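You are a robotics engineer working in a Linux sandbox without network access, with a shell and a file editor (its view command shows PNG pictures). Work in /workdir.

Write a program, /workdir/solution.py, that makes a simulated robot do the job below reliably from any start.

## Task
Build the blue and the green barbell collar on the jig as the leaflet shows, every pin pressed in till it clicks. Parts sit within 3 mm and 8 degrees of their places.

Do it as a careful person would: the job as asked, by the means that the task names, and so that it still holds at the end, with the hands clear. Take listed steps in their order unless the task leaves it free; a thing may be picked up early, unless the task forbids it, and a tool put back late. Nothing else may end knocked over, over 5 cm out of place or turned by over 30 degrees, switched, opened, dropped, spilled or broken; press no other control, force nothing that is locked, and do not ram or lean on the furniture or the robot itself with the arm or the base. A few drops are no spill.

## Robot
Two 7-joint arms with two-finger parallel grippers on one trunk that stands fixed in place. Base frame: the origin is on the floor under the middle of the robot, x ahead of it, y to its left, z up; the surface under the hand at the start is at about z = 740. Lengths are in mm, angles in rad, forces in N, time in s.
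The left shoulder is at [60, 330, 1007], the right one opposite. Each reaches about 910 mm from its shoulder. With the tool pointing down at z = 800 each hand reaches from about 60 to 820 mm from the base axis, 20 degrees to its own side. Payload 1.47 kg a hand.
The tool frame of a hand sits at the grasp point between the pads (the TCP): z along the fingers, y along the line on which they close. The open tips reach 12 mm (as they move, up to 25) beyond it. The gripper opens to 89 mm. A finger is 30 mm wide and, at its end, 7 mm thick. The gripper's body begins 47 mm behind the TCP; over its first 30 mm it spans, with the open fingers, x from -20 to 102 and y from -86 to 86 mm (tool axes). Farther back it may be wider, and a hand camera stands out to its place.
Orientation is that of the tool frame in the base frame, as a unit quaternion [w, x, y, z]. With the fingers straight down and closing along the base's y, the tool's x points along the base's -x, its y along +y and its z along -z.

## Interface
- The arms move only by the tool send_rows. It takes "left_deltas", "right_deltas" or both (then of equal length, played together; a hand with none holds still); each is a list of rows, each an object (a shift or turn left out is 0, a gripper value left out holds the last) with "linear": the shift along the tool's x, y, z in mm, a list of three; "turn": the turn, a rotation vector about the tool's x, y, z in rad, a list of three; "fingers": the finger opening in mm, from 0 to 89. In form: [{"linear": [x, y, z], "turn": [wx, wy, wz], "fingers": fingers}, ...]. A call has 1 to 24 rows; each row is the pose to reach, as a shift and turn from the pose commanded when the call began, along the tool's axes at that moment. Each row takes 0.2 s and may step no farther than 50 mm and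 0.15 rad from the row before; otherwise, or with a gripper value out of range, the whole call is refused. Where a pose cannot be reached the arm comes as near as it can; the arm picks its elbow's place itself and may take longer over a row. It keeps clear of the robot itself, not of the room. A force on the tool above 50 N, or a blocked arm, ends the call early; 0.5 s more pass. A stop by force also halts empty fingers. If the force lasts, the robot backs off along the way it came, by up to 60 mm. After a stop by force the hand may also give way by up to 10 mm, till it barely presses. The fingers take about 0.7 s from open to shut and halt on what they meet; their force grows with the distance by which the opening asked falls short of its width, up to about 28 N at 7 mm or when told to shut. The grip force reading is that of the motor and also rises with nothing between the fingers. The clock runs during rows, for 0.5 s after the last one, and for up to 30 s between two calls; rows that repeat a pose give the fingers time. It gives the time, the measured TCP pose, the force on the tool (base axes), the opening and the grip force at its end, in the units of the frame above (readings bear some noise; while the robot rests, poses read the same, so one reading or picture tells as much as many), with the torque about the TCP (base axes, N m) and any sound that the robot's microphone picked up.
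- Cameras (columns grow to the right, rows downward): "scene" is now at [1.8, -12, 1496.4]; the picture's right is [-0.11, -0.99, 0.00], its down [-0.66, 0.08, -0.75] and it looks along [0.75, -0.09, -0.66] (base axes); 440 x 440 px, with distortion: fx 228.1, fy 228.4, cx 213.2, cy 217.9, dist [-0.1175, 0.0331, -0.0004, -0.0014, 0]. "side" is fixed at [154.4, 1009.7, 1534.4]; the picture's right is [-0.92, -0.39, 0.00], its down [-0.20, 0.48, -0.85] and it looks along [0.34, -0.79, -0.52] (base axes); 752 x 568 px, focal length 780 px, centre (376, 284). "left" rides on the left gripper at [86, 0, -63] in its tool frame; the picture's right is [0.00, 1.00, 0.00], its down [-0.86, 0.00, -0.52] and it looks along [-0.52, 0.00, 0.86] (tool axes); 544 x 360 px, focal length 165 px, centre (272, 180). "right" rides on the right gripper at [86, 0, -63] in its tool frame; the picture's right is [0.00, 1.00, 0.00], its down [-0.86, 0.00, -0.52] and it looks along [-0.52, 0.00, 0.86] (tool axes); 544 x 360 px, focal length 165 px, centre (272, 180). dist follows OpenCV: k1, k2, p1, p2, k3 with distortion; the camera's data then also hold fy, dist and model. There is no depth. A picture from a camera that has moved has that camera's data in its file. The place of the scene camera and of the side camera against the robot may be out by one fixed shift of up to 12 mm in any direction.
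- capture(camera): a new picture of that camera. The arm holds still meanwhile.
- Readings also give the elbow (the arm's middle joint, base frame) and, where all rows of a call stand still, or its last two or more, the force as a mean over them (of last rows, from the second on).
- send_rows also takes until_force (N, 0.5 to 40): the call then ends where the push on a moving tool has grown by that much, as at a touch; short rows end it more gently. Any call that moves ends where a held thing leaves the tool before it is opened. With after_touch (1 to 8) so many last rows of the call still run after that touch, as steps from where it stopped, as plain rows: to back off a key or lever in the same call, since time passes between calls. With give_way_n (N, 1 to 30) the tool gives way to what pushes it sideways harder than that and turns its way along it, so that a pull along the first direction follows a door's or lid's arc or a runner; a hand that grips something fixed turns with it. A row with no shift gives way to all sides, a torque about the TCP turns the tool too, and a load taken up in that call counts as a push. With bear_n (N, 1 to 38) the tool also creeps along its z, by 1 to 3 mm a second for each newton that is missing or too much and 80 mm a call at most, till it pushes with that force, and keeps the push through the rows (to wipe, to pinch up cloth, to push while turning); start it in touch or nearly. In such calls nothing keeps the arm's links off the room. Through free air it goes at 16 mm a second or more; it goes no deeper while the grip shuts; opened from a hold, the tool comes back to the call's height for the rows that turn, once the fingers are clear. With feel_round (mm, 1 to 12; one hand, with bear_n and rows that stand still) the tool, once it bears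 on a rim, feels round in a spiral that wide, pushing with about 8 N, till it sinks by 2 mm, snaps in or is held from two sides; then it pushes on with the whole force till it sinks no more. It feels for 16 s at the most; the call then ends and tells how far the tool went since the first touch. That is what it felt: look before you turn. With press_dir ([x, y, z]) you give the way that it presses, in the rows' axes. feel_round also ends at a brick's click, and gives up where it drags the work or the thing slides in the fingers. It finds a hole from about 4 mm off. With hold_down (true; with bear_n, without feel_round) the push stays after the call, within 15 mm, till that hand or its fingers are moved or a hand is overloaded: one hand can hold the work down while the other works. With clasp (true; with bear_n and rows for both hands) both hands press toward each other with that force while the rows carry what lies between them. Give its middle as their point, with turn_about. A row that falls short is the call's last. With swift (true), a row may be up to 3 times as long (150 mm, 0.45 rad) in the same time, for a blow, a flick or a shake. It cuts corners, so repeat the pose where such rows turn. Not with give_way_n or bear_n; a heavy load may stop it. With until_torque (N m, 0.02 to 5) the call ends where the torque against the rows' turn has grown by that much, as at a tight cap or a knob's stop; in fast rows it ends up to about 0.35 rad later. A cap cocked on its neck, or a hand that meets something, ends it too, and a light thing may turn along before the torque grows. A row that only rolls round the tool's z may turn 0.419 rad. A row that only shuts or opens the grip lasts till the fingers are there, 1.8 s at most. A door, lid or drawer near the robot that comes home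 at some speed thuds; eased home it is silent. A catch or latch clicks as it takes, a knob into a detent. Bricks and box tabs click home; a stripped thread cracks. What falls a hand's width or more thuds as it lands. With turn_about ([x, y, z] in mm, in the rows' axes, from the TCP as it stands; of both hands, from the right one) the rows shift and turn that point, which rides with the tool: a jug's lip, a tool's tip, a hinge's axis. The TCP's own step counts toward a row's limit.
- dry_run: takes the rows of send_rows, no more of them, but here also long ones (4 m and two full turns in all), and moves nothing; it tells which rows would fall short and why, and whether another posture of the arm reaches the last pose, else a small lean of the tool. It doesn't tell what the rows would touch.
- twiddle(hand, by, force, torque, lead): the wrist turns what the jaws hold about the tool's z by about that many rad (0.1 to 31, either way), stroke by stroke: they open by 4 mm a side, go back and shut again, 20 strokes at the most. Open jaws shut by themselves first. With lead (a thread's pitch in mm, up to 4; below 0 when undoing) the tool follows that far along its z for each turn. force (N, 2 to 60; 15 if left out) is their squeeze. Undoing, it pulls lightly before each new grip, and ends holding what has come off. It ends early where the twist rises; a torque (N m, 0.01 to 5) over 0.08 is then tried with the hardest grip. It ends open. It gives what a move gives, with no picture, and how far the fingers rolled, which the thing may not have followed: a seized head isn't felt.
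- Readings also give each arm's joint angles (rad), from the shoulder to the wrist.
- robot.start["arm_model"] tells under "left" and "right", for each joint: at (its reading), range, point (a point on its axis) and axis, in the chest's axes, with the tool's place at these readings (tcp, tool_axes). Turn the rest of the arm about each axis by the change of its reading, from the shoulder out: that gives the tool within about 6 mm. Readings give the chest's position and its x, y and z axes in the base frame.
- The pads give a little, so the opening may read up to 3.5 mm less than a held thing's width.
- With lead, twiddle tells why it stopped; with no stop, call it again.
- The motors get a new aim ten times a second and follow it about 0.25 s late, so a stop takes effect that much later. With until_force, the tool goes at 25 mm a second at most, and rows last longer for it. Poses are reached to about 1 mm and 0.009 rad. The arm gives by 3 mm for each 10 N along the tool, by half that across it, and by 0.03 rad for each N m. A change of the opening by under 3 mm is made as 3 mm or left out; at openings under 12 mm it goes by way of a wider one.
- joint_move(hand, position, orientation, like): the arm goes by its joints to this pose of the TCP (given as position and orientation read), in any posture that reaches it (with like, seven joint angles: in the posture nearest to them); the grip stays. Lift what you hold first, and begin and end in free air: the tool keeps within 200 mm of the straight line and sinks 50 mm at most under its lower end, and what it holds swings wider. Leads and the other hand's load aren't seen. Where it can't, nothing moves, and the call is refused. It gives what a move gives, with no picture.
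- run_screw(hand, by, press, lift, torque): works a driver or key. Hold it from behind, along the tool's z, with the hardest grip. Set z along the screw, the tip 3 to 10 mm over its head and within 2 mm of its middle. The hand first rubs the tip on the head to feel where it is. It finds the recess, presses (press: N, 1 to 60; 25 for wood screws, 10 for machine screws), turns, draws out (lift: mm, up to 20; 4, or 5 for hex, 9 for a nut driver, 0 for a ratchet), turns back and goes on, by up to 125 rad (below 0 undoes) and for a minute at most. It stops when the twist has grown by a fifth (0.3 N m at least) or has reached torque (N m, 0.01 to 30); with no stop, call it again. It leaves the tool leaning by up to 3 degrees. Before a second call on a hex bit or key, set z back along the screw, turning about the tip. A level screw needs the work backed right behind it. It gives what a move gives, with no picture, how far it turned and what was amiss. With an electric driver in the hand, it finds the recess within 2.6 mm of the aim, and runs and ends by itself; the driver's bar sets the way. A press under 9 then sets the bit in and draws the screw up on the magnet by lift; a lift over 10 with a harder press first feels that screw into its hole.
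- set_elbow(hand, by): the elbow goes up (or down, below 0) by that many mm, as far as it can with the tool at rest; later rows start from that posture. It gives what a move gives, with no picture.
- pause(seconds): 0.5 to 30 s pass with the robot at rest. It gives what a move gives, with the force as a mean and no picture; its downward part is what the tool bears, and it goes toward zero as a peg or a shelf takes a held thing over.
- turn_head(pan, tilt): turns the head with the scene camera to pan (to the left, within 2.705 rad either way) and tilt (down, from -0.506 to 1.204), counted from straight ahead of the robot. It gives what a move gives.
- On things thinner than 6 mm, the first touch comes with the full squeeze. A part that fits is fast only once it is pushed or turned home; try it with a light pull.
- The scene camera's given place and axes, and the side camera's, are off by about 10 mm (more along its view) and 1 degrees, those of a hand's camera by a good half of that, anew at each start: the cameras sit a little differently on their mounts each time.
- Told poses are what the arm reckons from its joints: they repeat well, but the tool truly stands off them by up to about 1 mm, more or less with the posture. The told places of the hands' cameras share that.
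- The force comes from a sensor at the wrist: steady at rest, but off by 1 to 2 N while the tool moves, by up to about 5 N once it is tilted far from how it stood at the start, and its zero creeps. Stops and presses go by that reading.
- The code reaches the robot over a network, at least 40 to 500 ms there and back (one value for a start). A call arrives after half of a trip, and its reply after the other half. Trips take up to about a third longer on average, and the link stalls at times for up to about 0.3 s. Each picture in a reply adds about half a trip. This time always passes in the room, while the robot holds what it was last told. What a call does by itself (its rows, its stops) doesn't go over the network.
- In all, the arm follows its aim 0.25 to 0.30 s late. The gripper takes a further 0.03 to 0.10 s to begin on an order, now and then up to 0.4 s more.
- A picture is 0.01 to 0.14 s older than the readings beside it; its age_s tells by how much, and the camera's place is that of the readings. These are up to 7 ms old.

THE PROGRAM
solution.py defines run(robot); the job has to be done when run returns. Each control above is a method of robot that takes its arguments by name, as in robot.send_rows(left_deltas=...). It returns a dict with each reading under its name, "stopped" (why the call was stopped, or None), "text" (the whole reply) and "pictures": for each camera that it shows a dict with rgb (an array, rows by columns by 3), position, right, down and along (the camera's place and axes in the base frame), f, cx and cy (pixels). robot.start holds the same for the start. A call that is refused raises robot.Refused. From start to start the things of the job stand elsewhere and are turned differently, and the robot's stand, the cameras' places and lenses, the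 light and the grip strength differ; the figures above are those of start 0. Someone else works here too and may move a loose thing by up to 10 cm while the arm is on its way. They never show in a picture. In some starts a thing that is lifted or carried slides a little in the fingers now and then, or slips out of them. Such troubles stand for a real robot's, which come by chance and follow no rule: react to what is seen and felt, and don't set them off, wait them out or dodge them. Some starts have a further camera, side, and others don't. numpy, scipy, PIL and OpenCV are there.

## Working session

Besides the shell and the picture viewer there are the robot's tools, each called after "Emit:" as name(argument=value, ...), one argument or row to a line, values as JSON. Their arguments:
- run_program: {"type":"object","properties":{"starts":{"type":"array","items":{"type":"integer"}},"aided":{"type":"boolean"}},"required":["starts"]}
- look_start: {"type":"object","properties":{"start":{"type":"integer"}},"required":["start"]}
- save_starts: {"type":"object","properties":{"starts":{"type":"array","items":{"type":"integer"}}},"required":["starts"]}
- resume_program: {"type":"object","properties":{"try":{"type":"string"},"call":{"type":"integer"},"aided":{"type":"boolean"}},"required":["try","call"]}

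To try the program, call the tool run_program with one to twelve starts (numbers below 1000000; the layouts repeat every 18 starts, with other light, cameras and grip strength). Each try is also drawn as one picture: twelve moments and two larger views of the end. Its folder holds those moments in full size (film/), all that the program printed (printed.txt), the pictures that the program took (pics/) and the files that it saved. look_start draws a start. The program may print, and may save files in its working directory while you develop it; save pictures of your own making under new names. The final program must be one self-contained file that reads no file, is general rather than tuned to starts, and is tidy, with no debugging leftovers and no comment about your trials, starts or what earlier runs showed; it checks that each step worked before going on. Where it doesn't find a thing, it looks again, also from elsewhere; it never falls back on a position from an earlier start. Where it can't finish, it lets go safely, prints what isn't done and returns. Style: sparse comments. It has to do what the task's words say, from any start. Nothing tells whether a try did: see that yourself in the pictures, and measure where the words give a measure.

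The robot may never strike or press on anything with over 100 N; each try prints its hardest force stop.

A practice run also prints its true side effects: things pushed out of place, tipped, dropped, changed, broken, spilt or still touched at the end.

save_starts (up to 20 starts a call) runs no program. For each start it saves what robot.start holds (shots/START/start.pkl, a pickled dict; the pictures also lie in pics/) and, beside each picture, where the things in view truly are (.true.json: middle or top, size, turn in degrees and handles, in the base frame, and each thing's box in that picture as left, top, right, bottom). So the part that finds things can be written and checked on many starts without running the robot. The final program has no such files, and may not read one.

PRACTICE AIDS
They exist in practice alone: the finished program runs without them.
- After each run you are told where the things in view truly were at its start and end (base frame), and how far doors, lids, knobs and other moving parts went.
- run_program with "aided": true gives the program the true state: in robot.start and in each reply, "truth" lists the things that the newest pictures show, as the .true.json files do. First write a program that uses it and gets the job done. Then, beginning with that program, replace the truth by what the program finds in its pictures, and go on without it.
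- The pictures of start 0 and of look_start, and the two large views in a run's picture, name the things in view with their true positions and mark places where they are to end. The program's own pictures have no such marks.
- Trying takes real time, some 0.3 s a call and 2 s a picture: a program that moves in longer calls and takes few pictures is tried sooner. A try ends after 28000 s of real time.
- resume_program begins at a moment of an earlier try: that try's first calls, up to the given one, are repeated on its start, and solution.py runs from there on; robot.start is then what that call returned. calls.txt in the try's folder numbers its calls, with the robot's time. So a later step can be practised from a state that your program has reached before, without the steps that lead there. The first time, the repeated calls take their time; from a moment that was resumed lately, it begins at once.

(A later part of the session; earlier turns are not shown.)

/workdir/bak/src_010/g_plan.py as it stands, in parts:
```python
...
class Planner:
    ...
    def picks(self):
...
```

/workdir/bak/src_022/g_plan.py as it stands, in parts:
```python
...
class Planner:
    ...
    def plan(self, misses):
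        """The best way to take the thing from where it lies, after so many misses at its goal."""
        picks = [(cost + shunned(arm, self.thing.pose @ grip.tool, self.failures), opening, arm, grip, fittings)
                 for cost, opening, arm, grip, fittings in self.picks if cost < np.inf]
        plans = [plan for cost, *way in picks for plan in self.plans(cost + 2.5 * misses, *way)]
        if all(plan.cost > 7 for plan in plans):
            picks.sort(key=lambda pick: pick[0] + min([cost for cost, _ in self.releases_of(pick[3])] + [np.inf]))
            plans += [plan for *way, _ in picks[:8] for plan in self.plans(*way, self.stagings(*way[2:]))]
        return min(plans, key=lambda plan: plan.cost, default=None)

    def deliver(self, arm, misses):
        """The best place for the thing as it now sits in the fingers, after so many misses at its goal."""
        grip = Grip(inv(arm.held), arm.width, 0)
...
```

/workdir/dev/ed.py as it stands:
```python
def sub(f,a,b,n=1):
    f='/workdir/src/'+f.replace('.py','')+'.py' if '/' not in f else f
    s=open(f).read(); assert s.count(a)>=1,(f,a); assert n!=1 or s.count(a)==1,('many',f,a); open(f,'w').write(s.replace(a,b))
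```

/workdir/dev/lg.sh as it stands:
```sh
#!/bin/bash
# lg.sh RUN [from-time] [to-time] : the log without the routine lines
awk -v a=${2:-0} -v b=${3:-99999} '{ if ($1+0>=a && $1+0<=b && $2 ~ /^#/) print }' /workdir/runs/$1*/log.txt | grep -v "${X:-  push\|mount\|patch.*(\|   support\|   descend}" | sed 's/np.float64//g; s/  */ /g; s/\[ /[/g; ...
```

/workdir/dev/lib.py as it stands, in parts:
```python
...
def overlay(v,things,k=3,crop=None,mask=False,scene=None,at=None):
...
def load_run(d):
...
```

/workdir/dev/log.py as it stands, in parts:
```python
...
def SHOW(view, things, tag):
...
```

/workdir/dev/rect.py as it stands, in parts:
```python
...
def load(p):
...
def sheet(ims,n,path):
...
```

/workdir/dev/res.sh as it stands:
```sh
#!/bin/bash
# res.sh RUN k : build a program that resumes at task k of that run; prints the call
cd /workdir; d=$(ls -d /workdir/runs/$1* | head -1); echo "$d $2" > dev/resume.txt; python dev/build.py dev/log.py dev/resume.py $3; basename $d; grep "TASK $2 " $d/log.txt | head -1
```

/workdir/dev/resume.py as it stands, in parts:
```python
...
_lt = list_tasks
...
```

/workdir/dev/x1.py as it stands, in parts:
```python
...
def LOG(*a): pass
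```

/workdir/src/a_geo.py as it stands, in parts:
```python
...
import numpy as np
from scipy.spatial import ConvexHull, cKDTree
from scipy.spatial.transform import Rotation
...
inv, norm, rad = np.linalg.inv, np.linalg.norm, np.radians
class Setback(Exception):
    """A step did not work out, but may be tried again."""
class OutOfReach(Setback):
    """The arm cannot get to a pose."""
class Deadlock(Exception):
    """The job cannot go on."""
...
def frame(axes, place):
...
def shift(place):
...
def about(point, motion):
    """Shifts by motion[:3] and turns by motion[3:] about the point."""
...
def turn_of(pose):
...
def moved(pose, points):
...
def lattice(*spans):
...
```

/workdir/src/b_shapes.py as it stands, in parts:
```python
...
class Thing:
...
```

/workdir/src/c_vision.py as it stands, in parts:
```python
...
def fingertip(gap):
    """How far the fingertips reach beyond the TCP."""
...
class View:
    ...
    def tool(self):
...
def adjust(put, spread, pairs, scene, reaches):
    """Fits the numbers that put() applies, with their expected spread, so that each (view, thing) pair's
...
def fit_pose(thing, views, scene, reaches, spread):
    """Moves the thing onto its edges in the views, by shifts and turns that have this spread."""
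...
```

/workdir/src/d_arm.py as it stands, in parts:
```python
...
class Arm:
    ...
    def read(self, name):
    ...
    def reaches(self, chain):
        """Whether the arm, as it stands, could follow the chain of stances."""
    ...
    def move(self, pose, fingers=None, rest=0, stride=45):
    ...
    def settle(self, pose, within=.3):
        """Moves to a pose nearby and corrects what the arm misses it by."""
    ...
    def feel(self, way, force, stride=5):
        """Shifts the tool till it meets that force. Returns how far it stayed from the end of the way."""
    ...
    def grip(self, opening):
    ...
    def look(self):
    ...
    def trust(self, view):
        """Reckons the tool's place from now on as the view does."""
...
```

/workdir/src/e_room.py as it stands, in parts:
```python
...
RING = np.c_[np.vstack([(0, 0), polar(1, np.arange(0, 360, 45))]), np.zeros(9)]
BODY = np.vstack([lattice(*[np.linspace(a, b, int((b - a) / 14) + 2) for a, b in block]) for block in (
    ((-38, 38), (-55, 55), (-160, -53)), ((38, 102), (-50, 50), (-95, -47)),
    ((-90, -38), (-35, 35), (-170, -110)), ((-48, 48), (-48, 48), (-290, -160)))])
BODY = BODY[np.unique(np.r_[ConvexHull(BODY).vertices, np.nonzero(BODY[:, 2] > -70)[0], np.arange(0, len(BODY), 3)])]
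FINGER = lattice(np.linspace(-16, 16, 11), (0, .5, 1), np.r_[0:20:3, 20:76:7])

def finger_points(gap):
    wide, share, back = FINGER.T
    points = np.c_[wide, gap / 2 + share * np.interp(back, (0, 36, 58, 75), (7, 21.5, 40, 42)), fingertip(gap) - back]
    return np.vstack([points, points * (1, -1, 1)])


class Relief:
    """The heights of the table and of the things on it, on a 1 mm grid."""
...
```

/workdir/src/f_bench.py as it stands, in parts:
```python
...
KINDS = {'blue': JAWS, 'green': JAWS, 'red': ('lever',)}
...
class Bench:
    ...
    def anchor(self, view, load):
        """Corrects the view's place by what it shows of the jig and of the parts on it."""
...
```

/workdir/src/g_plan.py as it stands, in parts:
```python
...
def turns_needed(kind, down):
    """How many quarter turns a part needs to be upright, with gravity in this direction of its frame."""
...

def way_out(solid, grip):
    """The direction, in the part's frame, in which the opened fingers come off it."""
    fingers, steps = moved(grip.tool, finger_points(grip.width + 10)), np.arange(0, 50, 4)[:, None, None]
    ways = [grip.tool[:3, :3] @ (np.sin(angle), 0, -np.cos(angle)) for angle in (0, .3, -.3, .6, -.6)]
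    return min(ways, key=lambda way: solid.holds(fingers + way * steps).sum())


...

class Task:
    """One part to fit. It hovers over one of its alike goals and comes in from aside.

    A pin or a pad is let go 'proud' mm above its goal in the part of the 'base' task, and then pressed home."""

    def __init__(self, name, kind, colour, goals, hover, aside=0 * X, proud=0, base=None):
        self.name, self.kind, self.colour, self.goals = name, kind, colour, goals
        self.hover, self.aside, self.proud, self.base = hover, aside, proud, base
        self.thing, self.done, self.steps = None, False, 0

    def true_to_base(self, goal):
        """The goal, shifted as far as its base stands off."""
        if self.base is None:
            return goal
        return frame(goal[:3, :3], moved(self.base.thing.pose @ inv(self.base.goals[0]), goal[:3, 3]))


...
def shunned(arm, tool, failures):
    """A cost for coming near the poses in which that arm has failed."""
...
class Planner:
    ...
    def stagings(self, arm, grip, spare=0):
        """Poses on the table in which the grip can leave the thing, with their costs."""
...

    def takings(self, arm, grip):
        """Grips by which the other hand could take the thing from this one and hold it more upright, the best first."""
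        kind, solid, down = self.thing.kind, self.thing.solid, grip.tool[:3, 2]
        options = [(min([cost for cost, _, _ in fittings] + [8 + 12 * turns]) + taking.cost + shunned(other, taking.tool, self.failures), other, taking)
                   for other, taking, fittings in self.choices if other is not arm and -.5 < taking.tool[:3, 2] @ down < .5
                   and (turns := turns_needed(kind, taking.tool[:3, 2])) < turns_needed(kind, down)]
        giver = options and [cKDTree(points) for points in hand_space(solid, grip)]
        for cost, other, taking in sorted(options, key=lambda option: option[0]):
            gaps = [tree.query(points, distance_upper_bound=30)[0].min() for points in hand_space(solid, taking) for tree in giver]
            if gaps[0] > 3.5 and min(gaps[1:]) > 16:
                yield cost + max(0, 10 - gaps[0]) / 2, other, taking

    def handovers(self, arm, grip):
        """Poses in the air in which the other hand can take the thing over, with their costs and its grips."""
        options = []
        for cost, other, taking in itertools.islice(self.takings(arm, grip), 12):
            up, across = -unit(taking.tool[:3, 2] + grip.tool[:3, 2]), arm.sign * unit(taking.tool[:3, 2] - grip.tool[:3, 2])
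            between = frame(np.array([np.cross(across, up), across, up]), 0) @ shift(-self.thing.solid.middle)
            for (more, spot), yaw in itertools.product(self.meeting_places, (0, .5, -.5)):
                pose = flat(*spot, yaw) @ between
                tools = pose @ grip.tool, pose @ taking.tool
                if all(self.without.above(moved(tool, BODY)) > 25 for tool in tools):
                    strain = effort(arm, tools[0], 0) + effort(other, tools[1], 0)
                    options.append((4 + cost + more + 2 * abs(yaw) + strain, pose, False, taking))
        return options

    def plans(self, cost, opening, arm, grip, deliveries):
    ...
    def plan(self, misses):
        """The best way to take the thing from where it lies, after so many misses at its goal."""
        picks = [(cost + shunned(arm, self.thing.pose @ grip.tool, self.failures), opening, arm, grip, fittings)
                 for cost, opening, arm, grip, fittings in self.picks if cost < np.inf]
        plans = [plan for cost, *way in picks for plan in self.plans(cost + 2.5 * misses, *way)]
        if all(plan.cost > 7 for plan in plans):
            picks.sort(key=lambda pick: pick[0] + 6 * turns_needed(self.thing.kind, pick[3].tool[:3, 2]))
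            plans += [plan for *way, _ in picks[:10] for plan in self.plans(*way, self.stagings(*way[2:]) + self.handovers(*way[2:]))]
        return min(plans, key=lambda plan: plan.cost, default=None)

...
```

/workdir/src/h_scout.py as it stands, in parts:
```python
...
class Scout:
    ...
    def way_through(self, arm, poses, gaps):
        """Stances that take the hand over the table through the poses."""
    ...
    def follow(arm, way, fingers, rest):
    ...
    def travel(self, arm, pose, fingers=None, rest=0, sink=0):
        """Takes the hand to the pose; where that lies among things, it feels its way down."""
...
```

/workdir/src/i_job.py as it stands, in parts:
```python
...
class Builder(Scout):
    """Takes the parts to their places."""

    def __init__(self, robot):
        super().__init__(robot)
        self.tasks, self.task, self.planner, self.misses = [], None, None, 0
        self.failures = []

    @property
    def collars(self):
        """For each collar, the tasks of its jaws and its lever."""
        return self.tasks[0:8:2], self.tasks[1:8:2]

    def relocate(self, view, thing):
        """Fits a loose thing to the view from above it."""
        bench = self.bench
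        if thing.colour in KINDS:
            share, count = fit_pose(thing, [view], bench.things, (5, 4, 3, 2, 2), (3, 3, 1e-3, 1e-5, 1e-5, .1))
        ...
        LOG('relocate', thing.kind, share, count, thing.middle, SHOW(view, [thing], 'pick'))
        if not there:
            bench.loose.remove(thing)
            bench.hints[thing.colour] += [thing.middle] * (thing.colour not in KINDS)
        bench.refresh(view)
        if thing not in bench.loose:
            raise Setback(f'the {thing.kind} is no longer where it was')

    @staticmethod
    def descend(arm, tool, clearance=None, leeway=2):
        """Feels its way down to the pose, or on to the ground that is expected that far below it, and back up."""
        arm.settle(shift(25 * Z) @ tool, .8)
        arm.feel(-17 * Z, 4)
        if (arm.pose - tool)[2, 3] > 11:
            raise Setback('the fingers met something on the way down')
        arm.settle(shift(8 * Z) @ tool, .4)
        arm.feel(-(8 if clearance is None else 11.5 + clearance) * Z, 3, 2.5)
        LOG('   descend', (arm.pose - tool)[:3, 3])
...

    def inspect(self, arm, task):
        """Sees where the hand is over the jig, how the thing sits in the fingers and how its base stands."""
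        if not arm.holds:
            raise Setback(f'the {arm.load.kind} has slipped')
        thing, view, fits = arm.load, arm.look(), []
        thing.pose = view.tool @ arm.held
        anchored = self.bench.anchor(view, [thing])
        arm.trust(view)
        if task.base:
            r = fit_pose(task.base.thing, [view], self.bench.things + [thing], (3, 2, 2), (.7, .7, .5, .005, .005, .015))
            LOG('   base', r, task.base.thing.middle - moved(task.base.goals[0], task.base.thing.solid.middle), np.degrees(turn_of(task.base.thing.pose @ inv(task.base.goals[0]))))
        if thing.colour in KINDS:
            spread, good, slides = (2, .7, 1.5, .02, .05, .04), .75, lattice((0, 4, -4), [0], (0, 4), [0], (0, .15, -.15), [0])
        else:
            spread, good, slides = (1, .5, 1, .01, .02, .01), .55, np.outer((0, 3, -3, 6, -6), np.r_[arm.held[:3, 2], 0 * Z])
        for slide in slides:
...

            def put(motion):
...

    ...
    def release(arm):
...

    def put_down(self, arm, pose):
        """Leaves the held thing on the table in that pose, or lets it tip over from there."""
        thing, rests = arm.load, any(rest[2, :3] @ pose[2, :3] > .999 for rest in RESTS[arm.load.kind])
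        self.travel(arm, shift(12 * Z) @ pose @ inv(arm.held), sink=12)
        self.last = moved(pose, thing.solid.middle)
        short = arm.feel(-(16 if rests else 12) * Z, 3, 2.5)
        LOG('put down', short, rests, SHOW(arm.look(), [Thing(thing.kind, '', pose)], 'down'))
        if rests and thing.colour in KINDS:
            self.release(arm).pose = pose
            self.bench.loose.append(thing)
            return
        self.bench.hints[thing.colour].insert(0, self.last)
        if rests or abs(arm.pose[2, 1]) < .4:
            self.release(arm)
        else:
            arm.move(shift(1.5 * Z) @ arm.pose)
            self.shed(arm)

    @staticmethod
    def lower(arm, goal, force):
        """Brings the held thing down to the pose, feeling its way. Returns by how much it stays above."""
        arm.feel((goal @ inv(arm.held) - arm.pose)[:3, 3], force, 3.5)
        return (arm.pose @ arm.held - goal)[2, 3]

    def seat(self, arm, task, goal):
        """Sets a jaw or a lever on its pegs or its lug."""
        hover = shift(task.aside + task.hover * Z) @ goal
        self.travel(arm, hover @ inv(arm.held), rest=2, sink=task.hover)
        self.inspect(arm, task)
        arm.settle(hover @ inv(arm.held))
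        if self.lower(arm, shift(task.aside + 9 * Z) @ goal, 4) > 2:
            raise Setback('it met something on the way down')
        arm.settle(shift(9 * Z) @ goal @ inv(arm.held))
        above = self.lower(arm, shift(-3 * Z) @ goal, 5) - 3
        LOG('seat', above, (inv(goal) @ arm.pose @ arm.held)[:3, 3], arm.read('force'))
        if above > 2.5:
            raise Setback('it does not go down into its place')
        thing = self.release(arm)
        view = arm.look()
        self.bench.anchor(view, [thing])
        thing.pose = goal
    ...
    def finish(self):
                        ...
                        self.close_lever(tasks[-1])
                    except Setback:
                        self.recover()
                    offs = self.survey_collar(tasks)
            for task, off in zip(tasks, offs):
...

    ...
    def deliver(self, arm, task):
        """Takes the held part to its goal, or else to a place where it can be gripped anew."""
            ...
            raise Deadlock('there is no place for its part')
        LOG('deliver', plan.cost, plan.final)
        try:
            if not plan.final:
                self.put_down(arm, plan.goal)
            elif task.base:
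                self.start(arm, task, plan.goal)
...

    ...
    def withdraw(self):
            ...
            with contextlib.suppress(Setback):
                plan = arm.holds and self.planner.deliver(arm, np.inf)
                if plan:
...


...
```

```bash
cd /workdir && cat > /tmp/e2.py <<'E'
exec(open('/workdir/dev/ed.py').read())
sub('a_geo', "ConvexHull, cKDTree", "ConvexHull")
sub('e_room', '''BODY = np.vstack([lattice(*[np.linspace(a, b, int((b - a) / 14) + 2) for a, b in block]) for block in (
    ((-38, 38), (-55, 55), (-160, -53)), ((38, 102), (-50, 50), (-95, -47)),
    ((-90, -38), (-35, 35), (-170, -110)), ((-48, 48), (-48, 48), (-290, -160)))])
''', '''BLOCKS = np.array([((-38, 38), (-55, 55), (-160, -53)), ((38, 102), (-50, 50), (-95, -47)),
                   ((-90, -38), (-35, 35), (-170, -110)), ((-48, 48), (-48, 48), (-290, -160))])
BODY = np.vstack([lattice(*[np.linspace(a, b, int((b - a) / 14) + 2) for a, b in block]) for block in BLOCKS])
''')
sub('e_room', '''

def finger_points(gap):
    wide, share, back = FINGER.T
    points = np.c_[wide, gap / 2 + share * np.interp(back, (0, 36, 58, 75), (7, 21.5, 40, 42)), fingertip(gap) - back]
    return np.vstack([points, points * (1, -1, 1)])
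''', '''

def finger_thickness(back):
    return np.interp(back, (0, 36, 58, 75), (7, 21.5, 40, 42))


def finger_points(gap):
    wide, share, back = FINGER.T
    points = np.c_[wide, gap / 2 + share * finger_thickness(back), fingertip(gap) - back]
    return np.vstack([points, points * (1, -1, 1)])


def hand_distance(points, gap):
    """Roughly how far points in the tool's frame are from the fingers with this opening, or from near the hand's body."""
    x, y, back = abs(points[..., 0]), abs(points[..., 1]), fingertip(gap) - points[..., 2]
    fingers = np.maximum.reduce([x - 16, y - gap / 2 - finger_thickness(back), -back, back - 76])
    blocks = [(abs(points - block.mean(1)) - np.ptp(block, axis=1) / 2).max(-1) - 8 for block in BLOCKS]
    return np.minimum.reduce([fingers] + blocks)
''')
s = open('/workdir/src/g_plan.py').read()
a, b = s.index('def way_out'), s.index('class Task:')
s = s[:a] + '''def way_out(grip):
    """The direction, in the part's frame, in which the opened fingers come off it."""
    back = -grip.tool[:3, 2]
    return np.sign(back[2]) * Z if abs(back[2]) > .45 else back


def apart(giving, taking):
    """How far two hands keep apart as one comes to its grip on a part and the other leaves its own."""
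    points = moved(taking.tool, np.vstack([finger_points(taking.width + 14)[::5], BODY[::2]]))
    for way in (0 * X, 20 * way_out(taking), 45 * way_out(taking), -20 * way_out(giving)):
        yield hand_distance(moved(inv(giving.tool), points + way), giving.width + 10).min()


''' + s[b:]
a, b = s.index('    def takings'), s.index('    def handovers')
s = s[:a] + '''    def takings(self, arm, grip):
        """Grips by which the other hand could take the thing from this one and hold it more upright, the best first."""
        kind, down, options = self.thing.kind, grip.tool[:3, 2], []
        for other, taking, fittings in self.choices:
            turns = turns_needed(kind, taking.tool[:3, 2])
            if other is not arm and turns < turns_needed(kind, down) and abs(taking.tool[:3, 2] @ down) < .55:
                if all(gap > 3 for gap in apart(grip, taking)):
                    onward = min([cost for cost, _, _ in fittings] + [8 + 12 * turns]) + shunned(other, taking.tool, self.failures)
                    options.append((taking.cost + onward + max(0, 9 - min(apart(grip, taking))) / 2, other, taking))
        return sorted(options, key=lambda option: option[0])

''' + s[b:]
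s = s.replace("itertools.islice(self.takings(arm, grip), 12)", "self.takings(arm, grip)[:10]")
s = s.replace('''            plans += [plan for *way, _ in picks[:10] for plan in self.plans(*way, self.stagings(*way[2:]) + self.handovers(*way[2:]))]
''', '''            plans += [plan for *way, _ in picks[:8] for plan in self.plans(*way, self.stagings(*way[2:]))]
        if all(plan.cost > 12 for plan in plans):
            passes = filter(None, (self.plans(*way, self.handovers(*way[2:])) for *way, _ in picks[:150]))
            plans += itertools.chain(*itertools.islice(passes, 10))
''')
open('/workdir/src/g_plan.py', 'w').write(s)
E
python /tmp/e2.py && (python dev/ho.py 1 lever_jaw,hinge_jaw > /tmp/h1 & python dev/ho.py 2 catch_jaw,lever,pad > /tmp/h2 & python dev/ho.py 3 lever_jaw,hinge_jaw > /tmp/h3; wait; cat /tmp/h1 /tmp/h2 /tmp/h3)
```

```text
8 lever jaw [0. 0. 1.]  r0.2F t2.4
17 lever jaw [-0.95  0.32  0.  ]  l11.7H(476,31 w14) r0.0F t17.9
1 lever jaw [ 0.9  -0.44 -0.  ]  r11.3H(473,84 w15) l0.0F t10.6
13 lever jaw [ 0.  0. -1.]  r27.9H(489,67 w40) l9.0H(431,93 w15) r0.0F t12.3
3 hinge jaw [0. 0. 1.]  l0.2F t4.7
9 hinge jaw [ 0. -1.  0.]  l15.4H(391,29 w15) r1.0F t12.6
11 hinge jaw [0. 1. 0.]  r10.0H(413,-155 w14) l0.0F t13.7
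14 hinge jaw [ 0.  0. -1.]  l28.3H(485,60 w20) r7.3T0 t11.0
15 hinge jaw [0.99 0.13 0.  ]  r8.1H(435,-205 w14) l0.0F t13.7
6 hinge jaw [-0.99  0.13  0.  ]  r10.5H(487,74 w15) l0.0F t11.5
15 catch jaw [0. 0. 1.]  l0.2F t3.6
10 catch jaw [0.95 0.32 0.  ]  l12.0H(444,111 w14) r1.0F t19.4
11 catch jaw [-0.9  -0.44 -0.  ]  l10.4H(447,-165 w14) r0.3F t14.4
12 catch jaw [ 0.  0. -1.]  r28.4H(431,-173 w40) l8.5H(489,-145 w14) r0.0F t12.9
16 catch jaw [ 0.35  0.25 -0.9 ]  l32.1H(489,213 w40) r8.6H(431,185 w14) l0.0F t13.1
8 lever [0. 0. 1.]  l2.4F t4.1
10 lever [ 0.  0. -1.]  l25.8H(425,106 w20) r8.3H(555,132 w9) l0.3F t18.5
7 lever [-0.3  -0.95  0.  ]  l13.0H(477,-219 w9) r2.3F t10.0
7 lever [ 0.59  0.8  -0.  ]  l12.3H(398,159 w9) r2.3F t8.7
12 lever [-0.03  1.    0.  ]  l18.2H(484,-127 w17) r9.0T0 t7.7
4 lever [-0.99  0.13  0.  ]  l7.7F t4.3
15 pad [0. 0. 1.]  r0.0F t0.6
8 pad [0. 1. 0.]  r5.6T0 t2.5
10 pad [ 0. -1.  0.]  l1.9F t0.8
11 pad [ 0.  0. -1.]  l0.0F t0.5
14 lever jaw [0. 0. 1.]  l0.2F t4.0
4 lever jaw [-0.95  0.32  0.  ]  r12.5H(444,129 w14) l0.0F t19.2
0 lever jaw [ 0.9  -0.44 -0.  ]  l11.1H(415,-4 w15) r0.5F t13.0
7 lever jaw [ 0.  0. -1.]  r27.9H(429,-13 w40) l9.5H(431,-186 w14) r0.9F t12.6
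12 hinge jaw [0. 0. 1.]  l0.2F t4.0
4 hinge jaw [ 0. -1.  0.]  l13.4H(465,71 w14) r0.0F t19.9
13 hinge jaw [0. 1. 0.]  l8.4H(447,75 w14) r0.0F t15.5
10 hinge jaw [ 0.  0. -1.]  l29.2H(373,132 w40) r13.4H(425,104 w15) l1.0F t15.6
5 hinge jaw [0.99 0.13 0.  ]  r8.5H(375,75 w14) l0.7F t10.3
16 hinge jaw [-0.99  0.13  0.  ]  l8.9H(439,200 w14) r0.0F t7.6
```

```bash
cd /workdir && cat > /tmp/e3.py <<'E'
exec(open('/workdir/dev/ed.py').read())
s = open('/workdir/src/i_job.py').read()
a, b = s.index('    def inspect'), s.index('    @staticmethod\n    def release')
s = s[:a] + '''    def see_held(self, arm, view):
        """Finds how the thing sits in the fingers."""
        thing, fits = arm.load, []
        if thing.colour in KINDS:
            spread, good, slides = (2, .7, 1.5, .02, .05, .04), .75, lattice((0, 4, -4), [0], (0, 4), [0], (0, .15, -.15), [0])
        else:
            spread, good, slides = (1, .5, 1, .01, .02, .01), .55, np.outer((0, 3, -3, 6, -6), np.r_[arm.held[:3, 2], 0 * Z])
        for slide in slides:
            guess = about(18 * Z, slide) @ arm.held

            def put(motion):
                thing.pose = view.tool @ about(18 * Z, motion) @ guess
            share, count = adjust(put, spread, [(view, thing)], self.bench.things, (5, 4, 3, 2, 2))
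            fits.append((share - .05 * bool(fits), inv(view.tool) @ thing.pose))
            if fits[0][0] > good:
                break
        share, held = max(fits, key=lambda fit: fit[0])
        change, arm.held = held @ inv(arm.held), held
        thing.pose = view.tool @ held
        LOG('inspect', thing.kind, view.slip, 'held %.2f %d' % (share, count), len(fits), moved(change, 18 * Z) - 18 * Z, np.degrees(turn_of(change)), SHOW(view, [thing, self.bench.jig] + self.bench.fitted, 'held'))

    def inspect(self, arm, task):
        """Sees where the hand is over the jig, how the thing sits in the fingers and how its base stands."""
        thing, view = arm.carried(), arm.look()
        thing.pose = view.tool @ arm.held
        self.bench.anchor(view, [thing])
        arm.trust(view)
        if task.base:
            fit_pose(task.base.thing, [view], self.bench.things + [thing], (3, 2, 2), (.7, .7, .5, .005, .005, .015))
            LOG('   base', task.base.thing.middle - moved(task.base.goals[0], task.base.thing.solid.middle), np.degrees(turn_of(task.base.thing.pose @ inv(task.base.goals[0]))))
        self.see_held(arm, view)

''' + s[b:]
a, b = s.index('    @staticmethod\n    def shed'), s.index('    @staticmethod\n    def lower')
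s = s[:a] + '''    def put_down(self, arm, pose):
        """Leaves the held thing on the table in that pose."""
        self.travel(arm, shift(12 * Z) @ pose @ inv(arm.held), sink=12)
        thing = arm.carried()
        self.last = moved(pose, thing.solid.middle)
        arm.feel(-16 * Z, 3, 2.5)
        LOG('put down', (arm.pose @ arm.held - pose)[:3, 3], pose[2, :3], SHOW(arm.look(), [Thing(thing.kind, '', pose)], 'down'))
        self.release(arm).pose = pose
        if thing.colour in KINDS and pose[2, 2] > .999:
            self.bench.loose.append(thing)
        else:
            self.bench.hints[thing.colour].insert(0, self.last)

    @staticmethod
    def take(arm, grip, pose):
        """Closes the hand on a thing that the other one holds in that pose. Returns whether it has got it."""
        tool, way = pose @ grip.tool, -pose[:3, :3] @ way_out(grip)
        arm.settle(shift(-45 * way) @ tool, .8)
        if arm.feel(33 * way, 4) > 3:
            return False
        arm.settle(shift(-12 * way) @ tool, .5)
        if arm.feel(12 * way, 4, 3) > 3:
            return False
        arm.width = arm.grip(0)
        arm.held = inv(frame(tool[:3, :3], arm.pose[:3, 3])) @ pose
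        LOG('take', arm.width, grip.width, (arm.pose - tool)[:3, 3], arm.read('force'), SHOW(arm.look(), [Thing(_builders[-1].task.kind, '', pose)], 'take'))
        arm.held[1, 3] = inv(grip.tool)[1, 3]
        return -4 < arm.width - grip.width < 2.5

    def hand_over(self, giver, plan):
        """Passes the held thing to the other hand."""
        taker, grip, opening = self.arms[giver is self.arms[0]], plan.taking, plan.taking.width + 14
        self.travel(giver, plan.goal @ inv(giver.held), rest=2)
        thing = giver.carried()
        self.see_held(giver, giver.look())
        pose, out = thing.pose, thing.pose[:3, :3] @ way_out(grip)
        way = self.way_through(taker, [shift(110 * out) @ pose @ grip.tool], [taker.gap, opening])
        if not taker.reaches(way + [way[-1] - np.r_[110 * out, 0 * Z]]):
            raise OutOfReach(f'the {taker.side} arm does not reach there')
        self.follow(taker, way, opening, 0)
        taker.move(shift(45 * out) @ pose @ grip.tool, opening, stride=20)
        with contextlib.suppress(Setback):
            if giver.holds and self.take(taker, grip, pose):
                taker.load, giver.load = thing, None
        leaver, left = (giver, plan.grip) if taker.load else (taker, grip)
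        out = pose[:3, :3] @ way_out(left)
        leaver.grip(left.width + 12)
        leaver.feel(30 * out, 10)
        leaver.move(shift(70 * out) @ leaver.pose)
        if not taker.holds:
            self.failures.append((taker, grip.tool))
            raise Setback(f'the {thing.kind} was not passed on')

''' + s[b:]
s = s.replace('''            if not arm.holds:
                raise Setback(f'the {task.kind} has slipped')
            if proud <''', '''            arm.carried()
            if proud <''')
s = s.replace('''            if not plan.final:
                self.put_down(arm, plan.goal)
''', '''            if plan.taking:
                self.hand_over(arm, plan)
            elif not plan.final:
                self.put_down(arm, plan.goal)
''')
s = s.replace("LOG('deliver', plan.cost, plan.final)", "LOG('deliver', arm.side, plan.cost, plan.final, plan.taking and 'HAND', plan.goal[:3, 3])")
s = s.replace("self.planner.deliver(arm, np.inf)", "self.planner.deliver(arm, np.inf, alone=True)")
s = s.replace("""        except Setback:
            self.misses += 1
""", """        except Setback:
            self.misses += plan.final
""")
open('/workdir/src/i_job.py', 'w').write(s)
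sub('d_arm', '''    @property
    def pose(self):''', '''    def carried(self):
        """The thing in the fingers, if it is still there."""
        if not self.holds:
            raise Setback(f'the {self.load.kind} has slipped')
        return self.load

    @property
    def pose(self):''')
E
python /tmp/e3.py && cat > dev/mid.py <<'E'
# with dev/resume.py: resume in the middle of the task, its part lying at the hint in dev/mid.txt
_hint = np.array(open('/workdir/dev/mid.txt').read().split(), float); _p1 = Builder.prepare; _co1 = Builder.carry_out
def _prep(self):
    _p1(self); self.link.readings = self.link.robot.robot.start; task = _lt(self.bench.jig)[_k]; b = self.bench
    mine = [t for t in b.loose if (t.kind, t.colour) == (task.kind, task.colour)]
    if mine: b.loose.remove(min(mine, key=lambda t: norm(t.middle - task.goals[0][:3, 3])))
    b.hints[task.colour] = [_hint] * int(_hint[2] > 0); self.task = None
def _one(self, tasks):
    task = self.tasks[_k]; self.task, self.last = task, np.r_[_hint[:2], abs(_hint[2])]; self.drops.append(self.last); _co1(self, [task]); raise Deadlock('test over')
Builder.prepare, Builder.carry_out = _prep, _one
E
echo "645 265 754" > dev/mid.txt; grep "TASK" runs/022_start22/log.txt | tail -2; sed -n 462,475p runs/022_start22/calls.txt | tr '\n' ';'; dev/res.sh 022_start22 4 dev/mid.py; python dev/lint.py | tail
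```

```text
 567 #317 TASK 3 catch jaw of the green collar real 408 rss 349
 632 #355 TASK 4 lever jaw of the blue collar real 454 rss 349
462 844.8 s joint_move;463 845.3 s dry_run;464 849.4 s send_rows;465 851.8 s send_rows;466 852.3 s capture;467 853.0 s dry_run;468 857.7 s send_rows;469 859.3 s send_rows;470 859.7 s capture;471 860.4 s dry_run;472 865.1 s send_rows;473 866.7 s send_rows;474 867.2 s capture;475 874.6 s dry_run;2399 lines
022_start22
 632 #355 TASK 4 lever jaw of the blue collar real 454 rss 349
unused globals []
unknown attrs ['RUSAGE_SELF', 'Refused', '_replace', 'as_matrix', 'as_quat', 'as_rotvec', 'capture', 'dry_run', 'equations', 'flush', 'format_exc', 'from_matrix', 'from_quat', 'getrusage', 'loads', 'print', 'ru_maxrss', 'tell', 'time', 'vertices']
unused members []
unused local _one {'tasks'}
unused local close_lever {'pose'}
long lines 36 lines 2399
```

Emit:
resume_program(
  try="022_start22",
  call=474,
)

```text
start 22: the program ran to its end; ended at 1018 s after 75 calls; force stops 0; side effects: none; picture: runs/024_start22/film.png
truly, at the start (base frame, mm): hinge jaw middle [639.0, 221.0, 760.0], turned 88.0 degrees; catch jaw middle [471.0, 181.0, 760.0], turned -73.0 degrees; lever jaw middle [636.0, 320.0, 760.0], turned 88.0 degrees; locking lever middle [421.0, 305.0, 750.0], turned 35.0 degrees; rubber pad middle [387.0, 62.0, 760.0], turned 0.0 degrees; rubber pad middle [387.0, 16.0, 760.0], turned 0.0 degrees; rubber pad middle [387.0, -30.0, 760.0], turned 0.0 degrees; hinge jaw middle [657.0, -130.0, 760.0], turned 72.0 degrees; catch jaw middle [604.0, -238.0, 760.0], turned -80.0 degrees; lever jaw middle [468.0, -336.0, 760.0], turned 7.0 degrees; locking lever middle [306.0, -357.0, 750.0],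 turned 105.0 degrees; rubber pad middle [387.0, -76.0, 760.0], turned 0.0 degrees; rubber pad middle [387.0, -122.0, 760.0], turned 0.0 degrees; rubber pad middle [387.0, -168.0, 760.0], turned 0.0 degrees; hinge pin middle [668.0, -35.0, 745.0], turned -31.0 degrees; hinge pin middle [356.0, 144.0, 745.0], turned -165.0 degrees
truly, at the end (base frame, mm): hinge jaw middle [601.0, 17.0, 770.0], turned -90.0 degrees; catch jaw middle [563.0, 41.0, 770.0], turned -90.0 degrees; lever jaw middle [562.0, -7.0, 770.0], turned -90.0 degrees; locking lever middle [421.0, 305.0, 750.0], turned 35.0 degrees; rubber pad middle [387.0, 62.0, 760.0], turned 0.0 degrees; rubber pad middle [387.0, 16.0, 760.0], turned 0.0 degrees; rubber pad middle [387.0, -30.0, 760.0], turned 0.0 degrees; hinge jaw middle [601.0, -123.0, 770.0], turned -90.0 degrees; catch jaw middle [563.0, -99.0, 770.0], turned -90.0 degrees; lever jaw middle [468.0, -336.0, 760.0], turned 7.0 degrees; locking lever middle [306.0, -357.0, 750.0], turned 105.0 degrees; rubber pad middle [387.0, -76.0, 760.0], turned 0.0 degrees; rubber pad middle [387.0, -122.0, 760.0], turned 0.0 degrees; rubber pad middle [387.0, -168.0, 760.0], turned 0.0 degrees; hinge pin middle [677.0, -346.0, 745.0], turned 129.0 degrees; hinge pin middle [356.0, 144.0, 745.0], turned -165.0 degrees
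Stopped: test over. Not done: lever jaw of the green collar, lever of the blue collar, lev
```

```bash
cd /workdir && X="zzz" W=220 dev/lg.sh 024_start22 | head -50
```

```text
 867 #355 TASK 4 lever jaw of the blue collar real 471 rss 102
 894 #368 clump [645. 265.4 753.4] 49445.0
 894 #368 resting 0.59 [645.3 267.6 753.5] [0.9 -0.4 0.] S0
 894 #368 leaning 0.6 [645.3 267.6 753.5] [0.9 -0.4 0.] S1
 894 #370 PLAN lever jaw of the blue collar left 10.65 False opening 55.5 lean 26.02 45.0
 912 #374 relocate lever jaw 1.0 218 [645.2 267. 753.5] S2
 926 #382 descend [-0.1 0.2 0.7]
 929 #383 grip lever jaw gap 40.0 width 39.5 miss [-0.5 0.1 0.5] [0.9 -0.9 1.2]
 930 #384 deliver left 9.68 False HAND [444.4 156.2 814.1]
 938 #389 inspect lever jaw [0. 0. 0.] held 0.98 181 1 [0.7 -0.2 -1.3] [0.7 1. 0.9] S3
 960 #401 take 14.0 13.98 [-0.5 -0.4 0.4] [-0.6 -2.1 0.2] S4
 966 #404 deliver right 0.0 True None [575.4 17.3 750.3]
 985 #413 inspect lever jaw [0.4 0.4 -0.3] held 0.90 193 1 [1.1 0.3 -1.1] [-0.2 0. -0.4] S5
1003 #423 seat -0.48 [0. -0.1 -0.5] [-0.2 -0.1 0.4]
1008 #427 placed 0.81 329 0.92 [-0.4 -0.4 0.3] [-0.1 -0.4 -0.3] S6
1008 #427 Traceback (most recent call last):
1008 #427 PRINT Stopped: test over. Not done: lever jaw of the green collar, lever of the blue collar, lever of the green collar, pin of the blue lever, pin of the blue catch jaw, pin of the blue lever jaw, pin of the gr
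1018 #430 END real 603.42 rss 231
```

```bash
cd /workdir && cp -r src bak/src_024 && python - <<'E'
exec(open('/workdir/dev/lib.py').read())
d='runs/024_start22'; st,shots,out=pickle.load(open(d+'/shots.pkl','rb')); b,V,out=load_run(d); S=out['shows']
ims=[overlay(V[S[k][0]],[Thing(*S[k][2][0])],1.5) for k in (3,4)]
sheet(ims,2,'/workdir/v/a.png')
E
```

```text
(no output)
```

View /workdir/v/a.png

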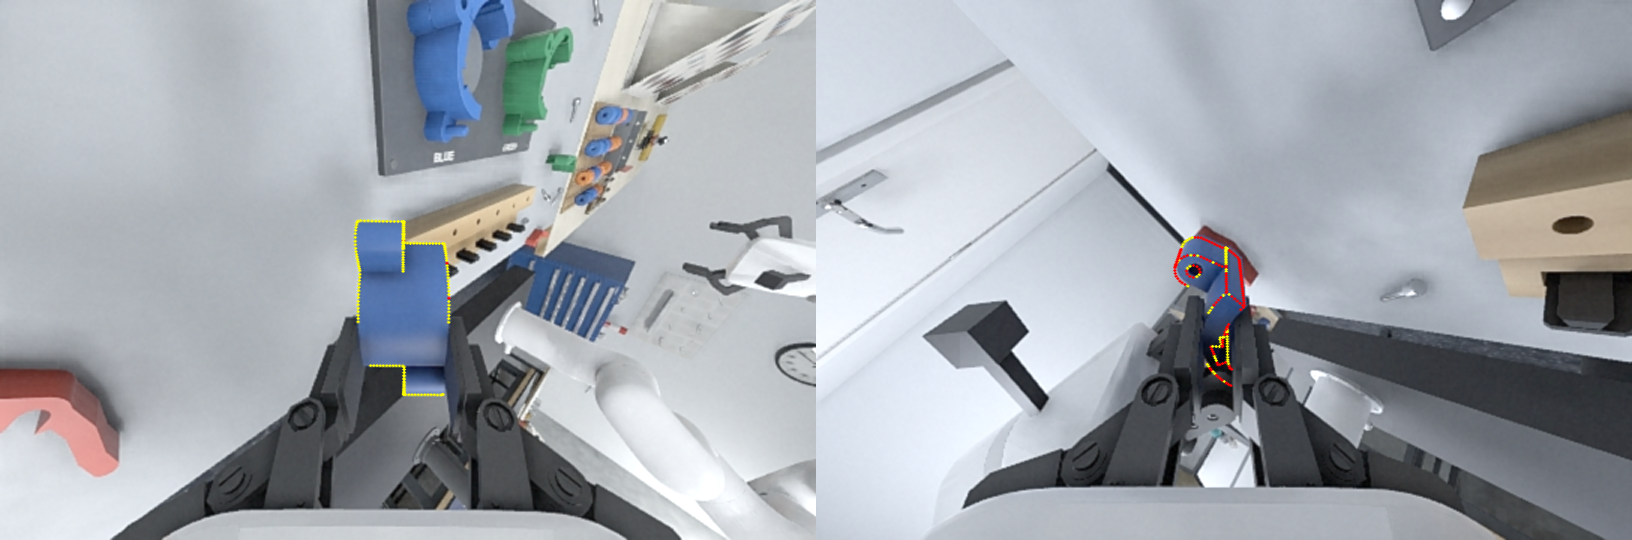

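```bash
cd /workdir && W=150 dev/lg.sh 022_start14 | grep -A28 "INJECT lever jaw" | grep -v "collar " | tail -32; python dev/show.py 022_start14 28-33 400 2
```

```text
 658 #427 SETBACK injected
 658 #428 LOST lever jaw [562.3 266.1 856.9] 0.0 S27
 675 #440 clump [554.9 195.7 759.] 55005.43
 675 #440 clump [600.3 182.9 756.6] 652.98
 699 #453 clump [556.1 195.1 757.2] 56169.34
 699 #453 resting 0.12 [557.2 196.9 757.7] [0.9 -0.4 -0.] S28
 699 #453 leaning 0.35 [553.8 196. 760.3] [0.9 -0.3 -0.2] S29
 699 #453 leaning 0.36 [553.2 196.2 760.4] [0.9 -0.3 -0.2] S30
 732 #466 clump [554.1 194.7 757.1] 58458.75
 732 #466 clump [500.4 207.3 745.6] 1499.08
 755 #479 clump [554.6 195.9 756.6] 57426.88
 755 #479 resting 0.12 [560.2 194.1 758.2] [0.9 -0.4 0.] S31
 755 #479 leaning 0.45 [553.8 196. 761.] [0.9 -0.3 -0.2] S32
 755 #479 leaning 0.45 [553.8 196. 761.] [0.9 -0.3 -0.2] S33
 790 #492 clump [556.1 195.6 757.2] 54958.8
 790 #492 clump [604.2 180.1 752.7] 1489.95
 805 #501 S34
 816 #509 S35
 834 #521 clump [554.6 195.5 758.5] 55961.48
 858 #534 clump [556.1 195. 757.1] 56193.87
 858 #534 resting 0.12 [557.4 196.7 757.9] [0.9 -0.4 0.] S36
 858 #534 leaning 0.39 [553.8 195.9 760.4] [0.9 -0.3 -0.2] S37
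 858 #534 leaning 0.4 [553.2 196.1 760.5] [0.9 -0.3 -0.2] S38
 889 #547 clump [555. 195.7 756.6] 57360.41
```

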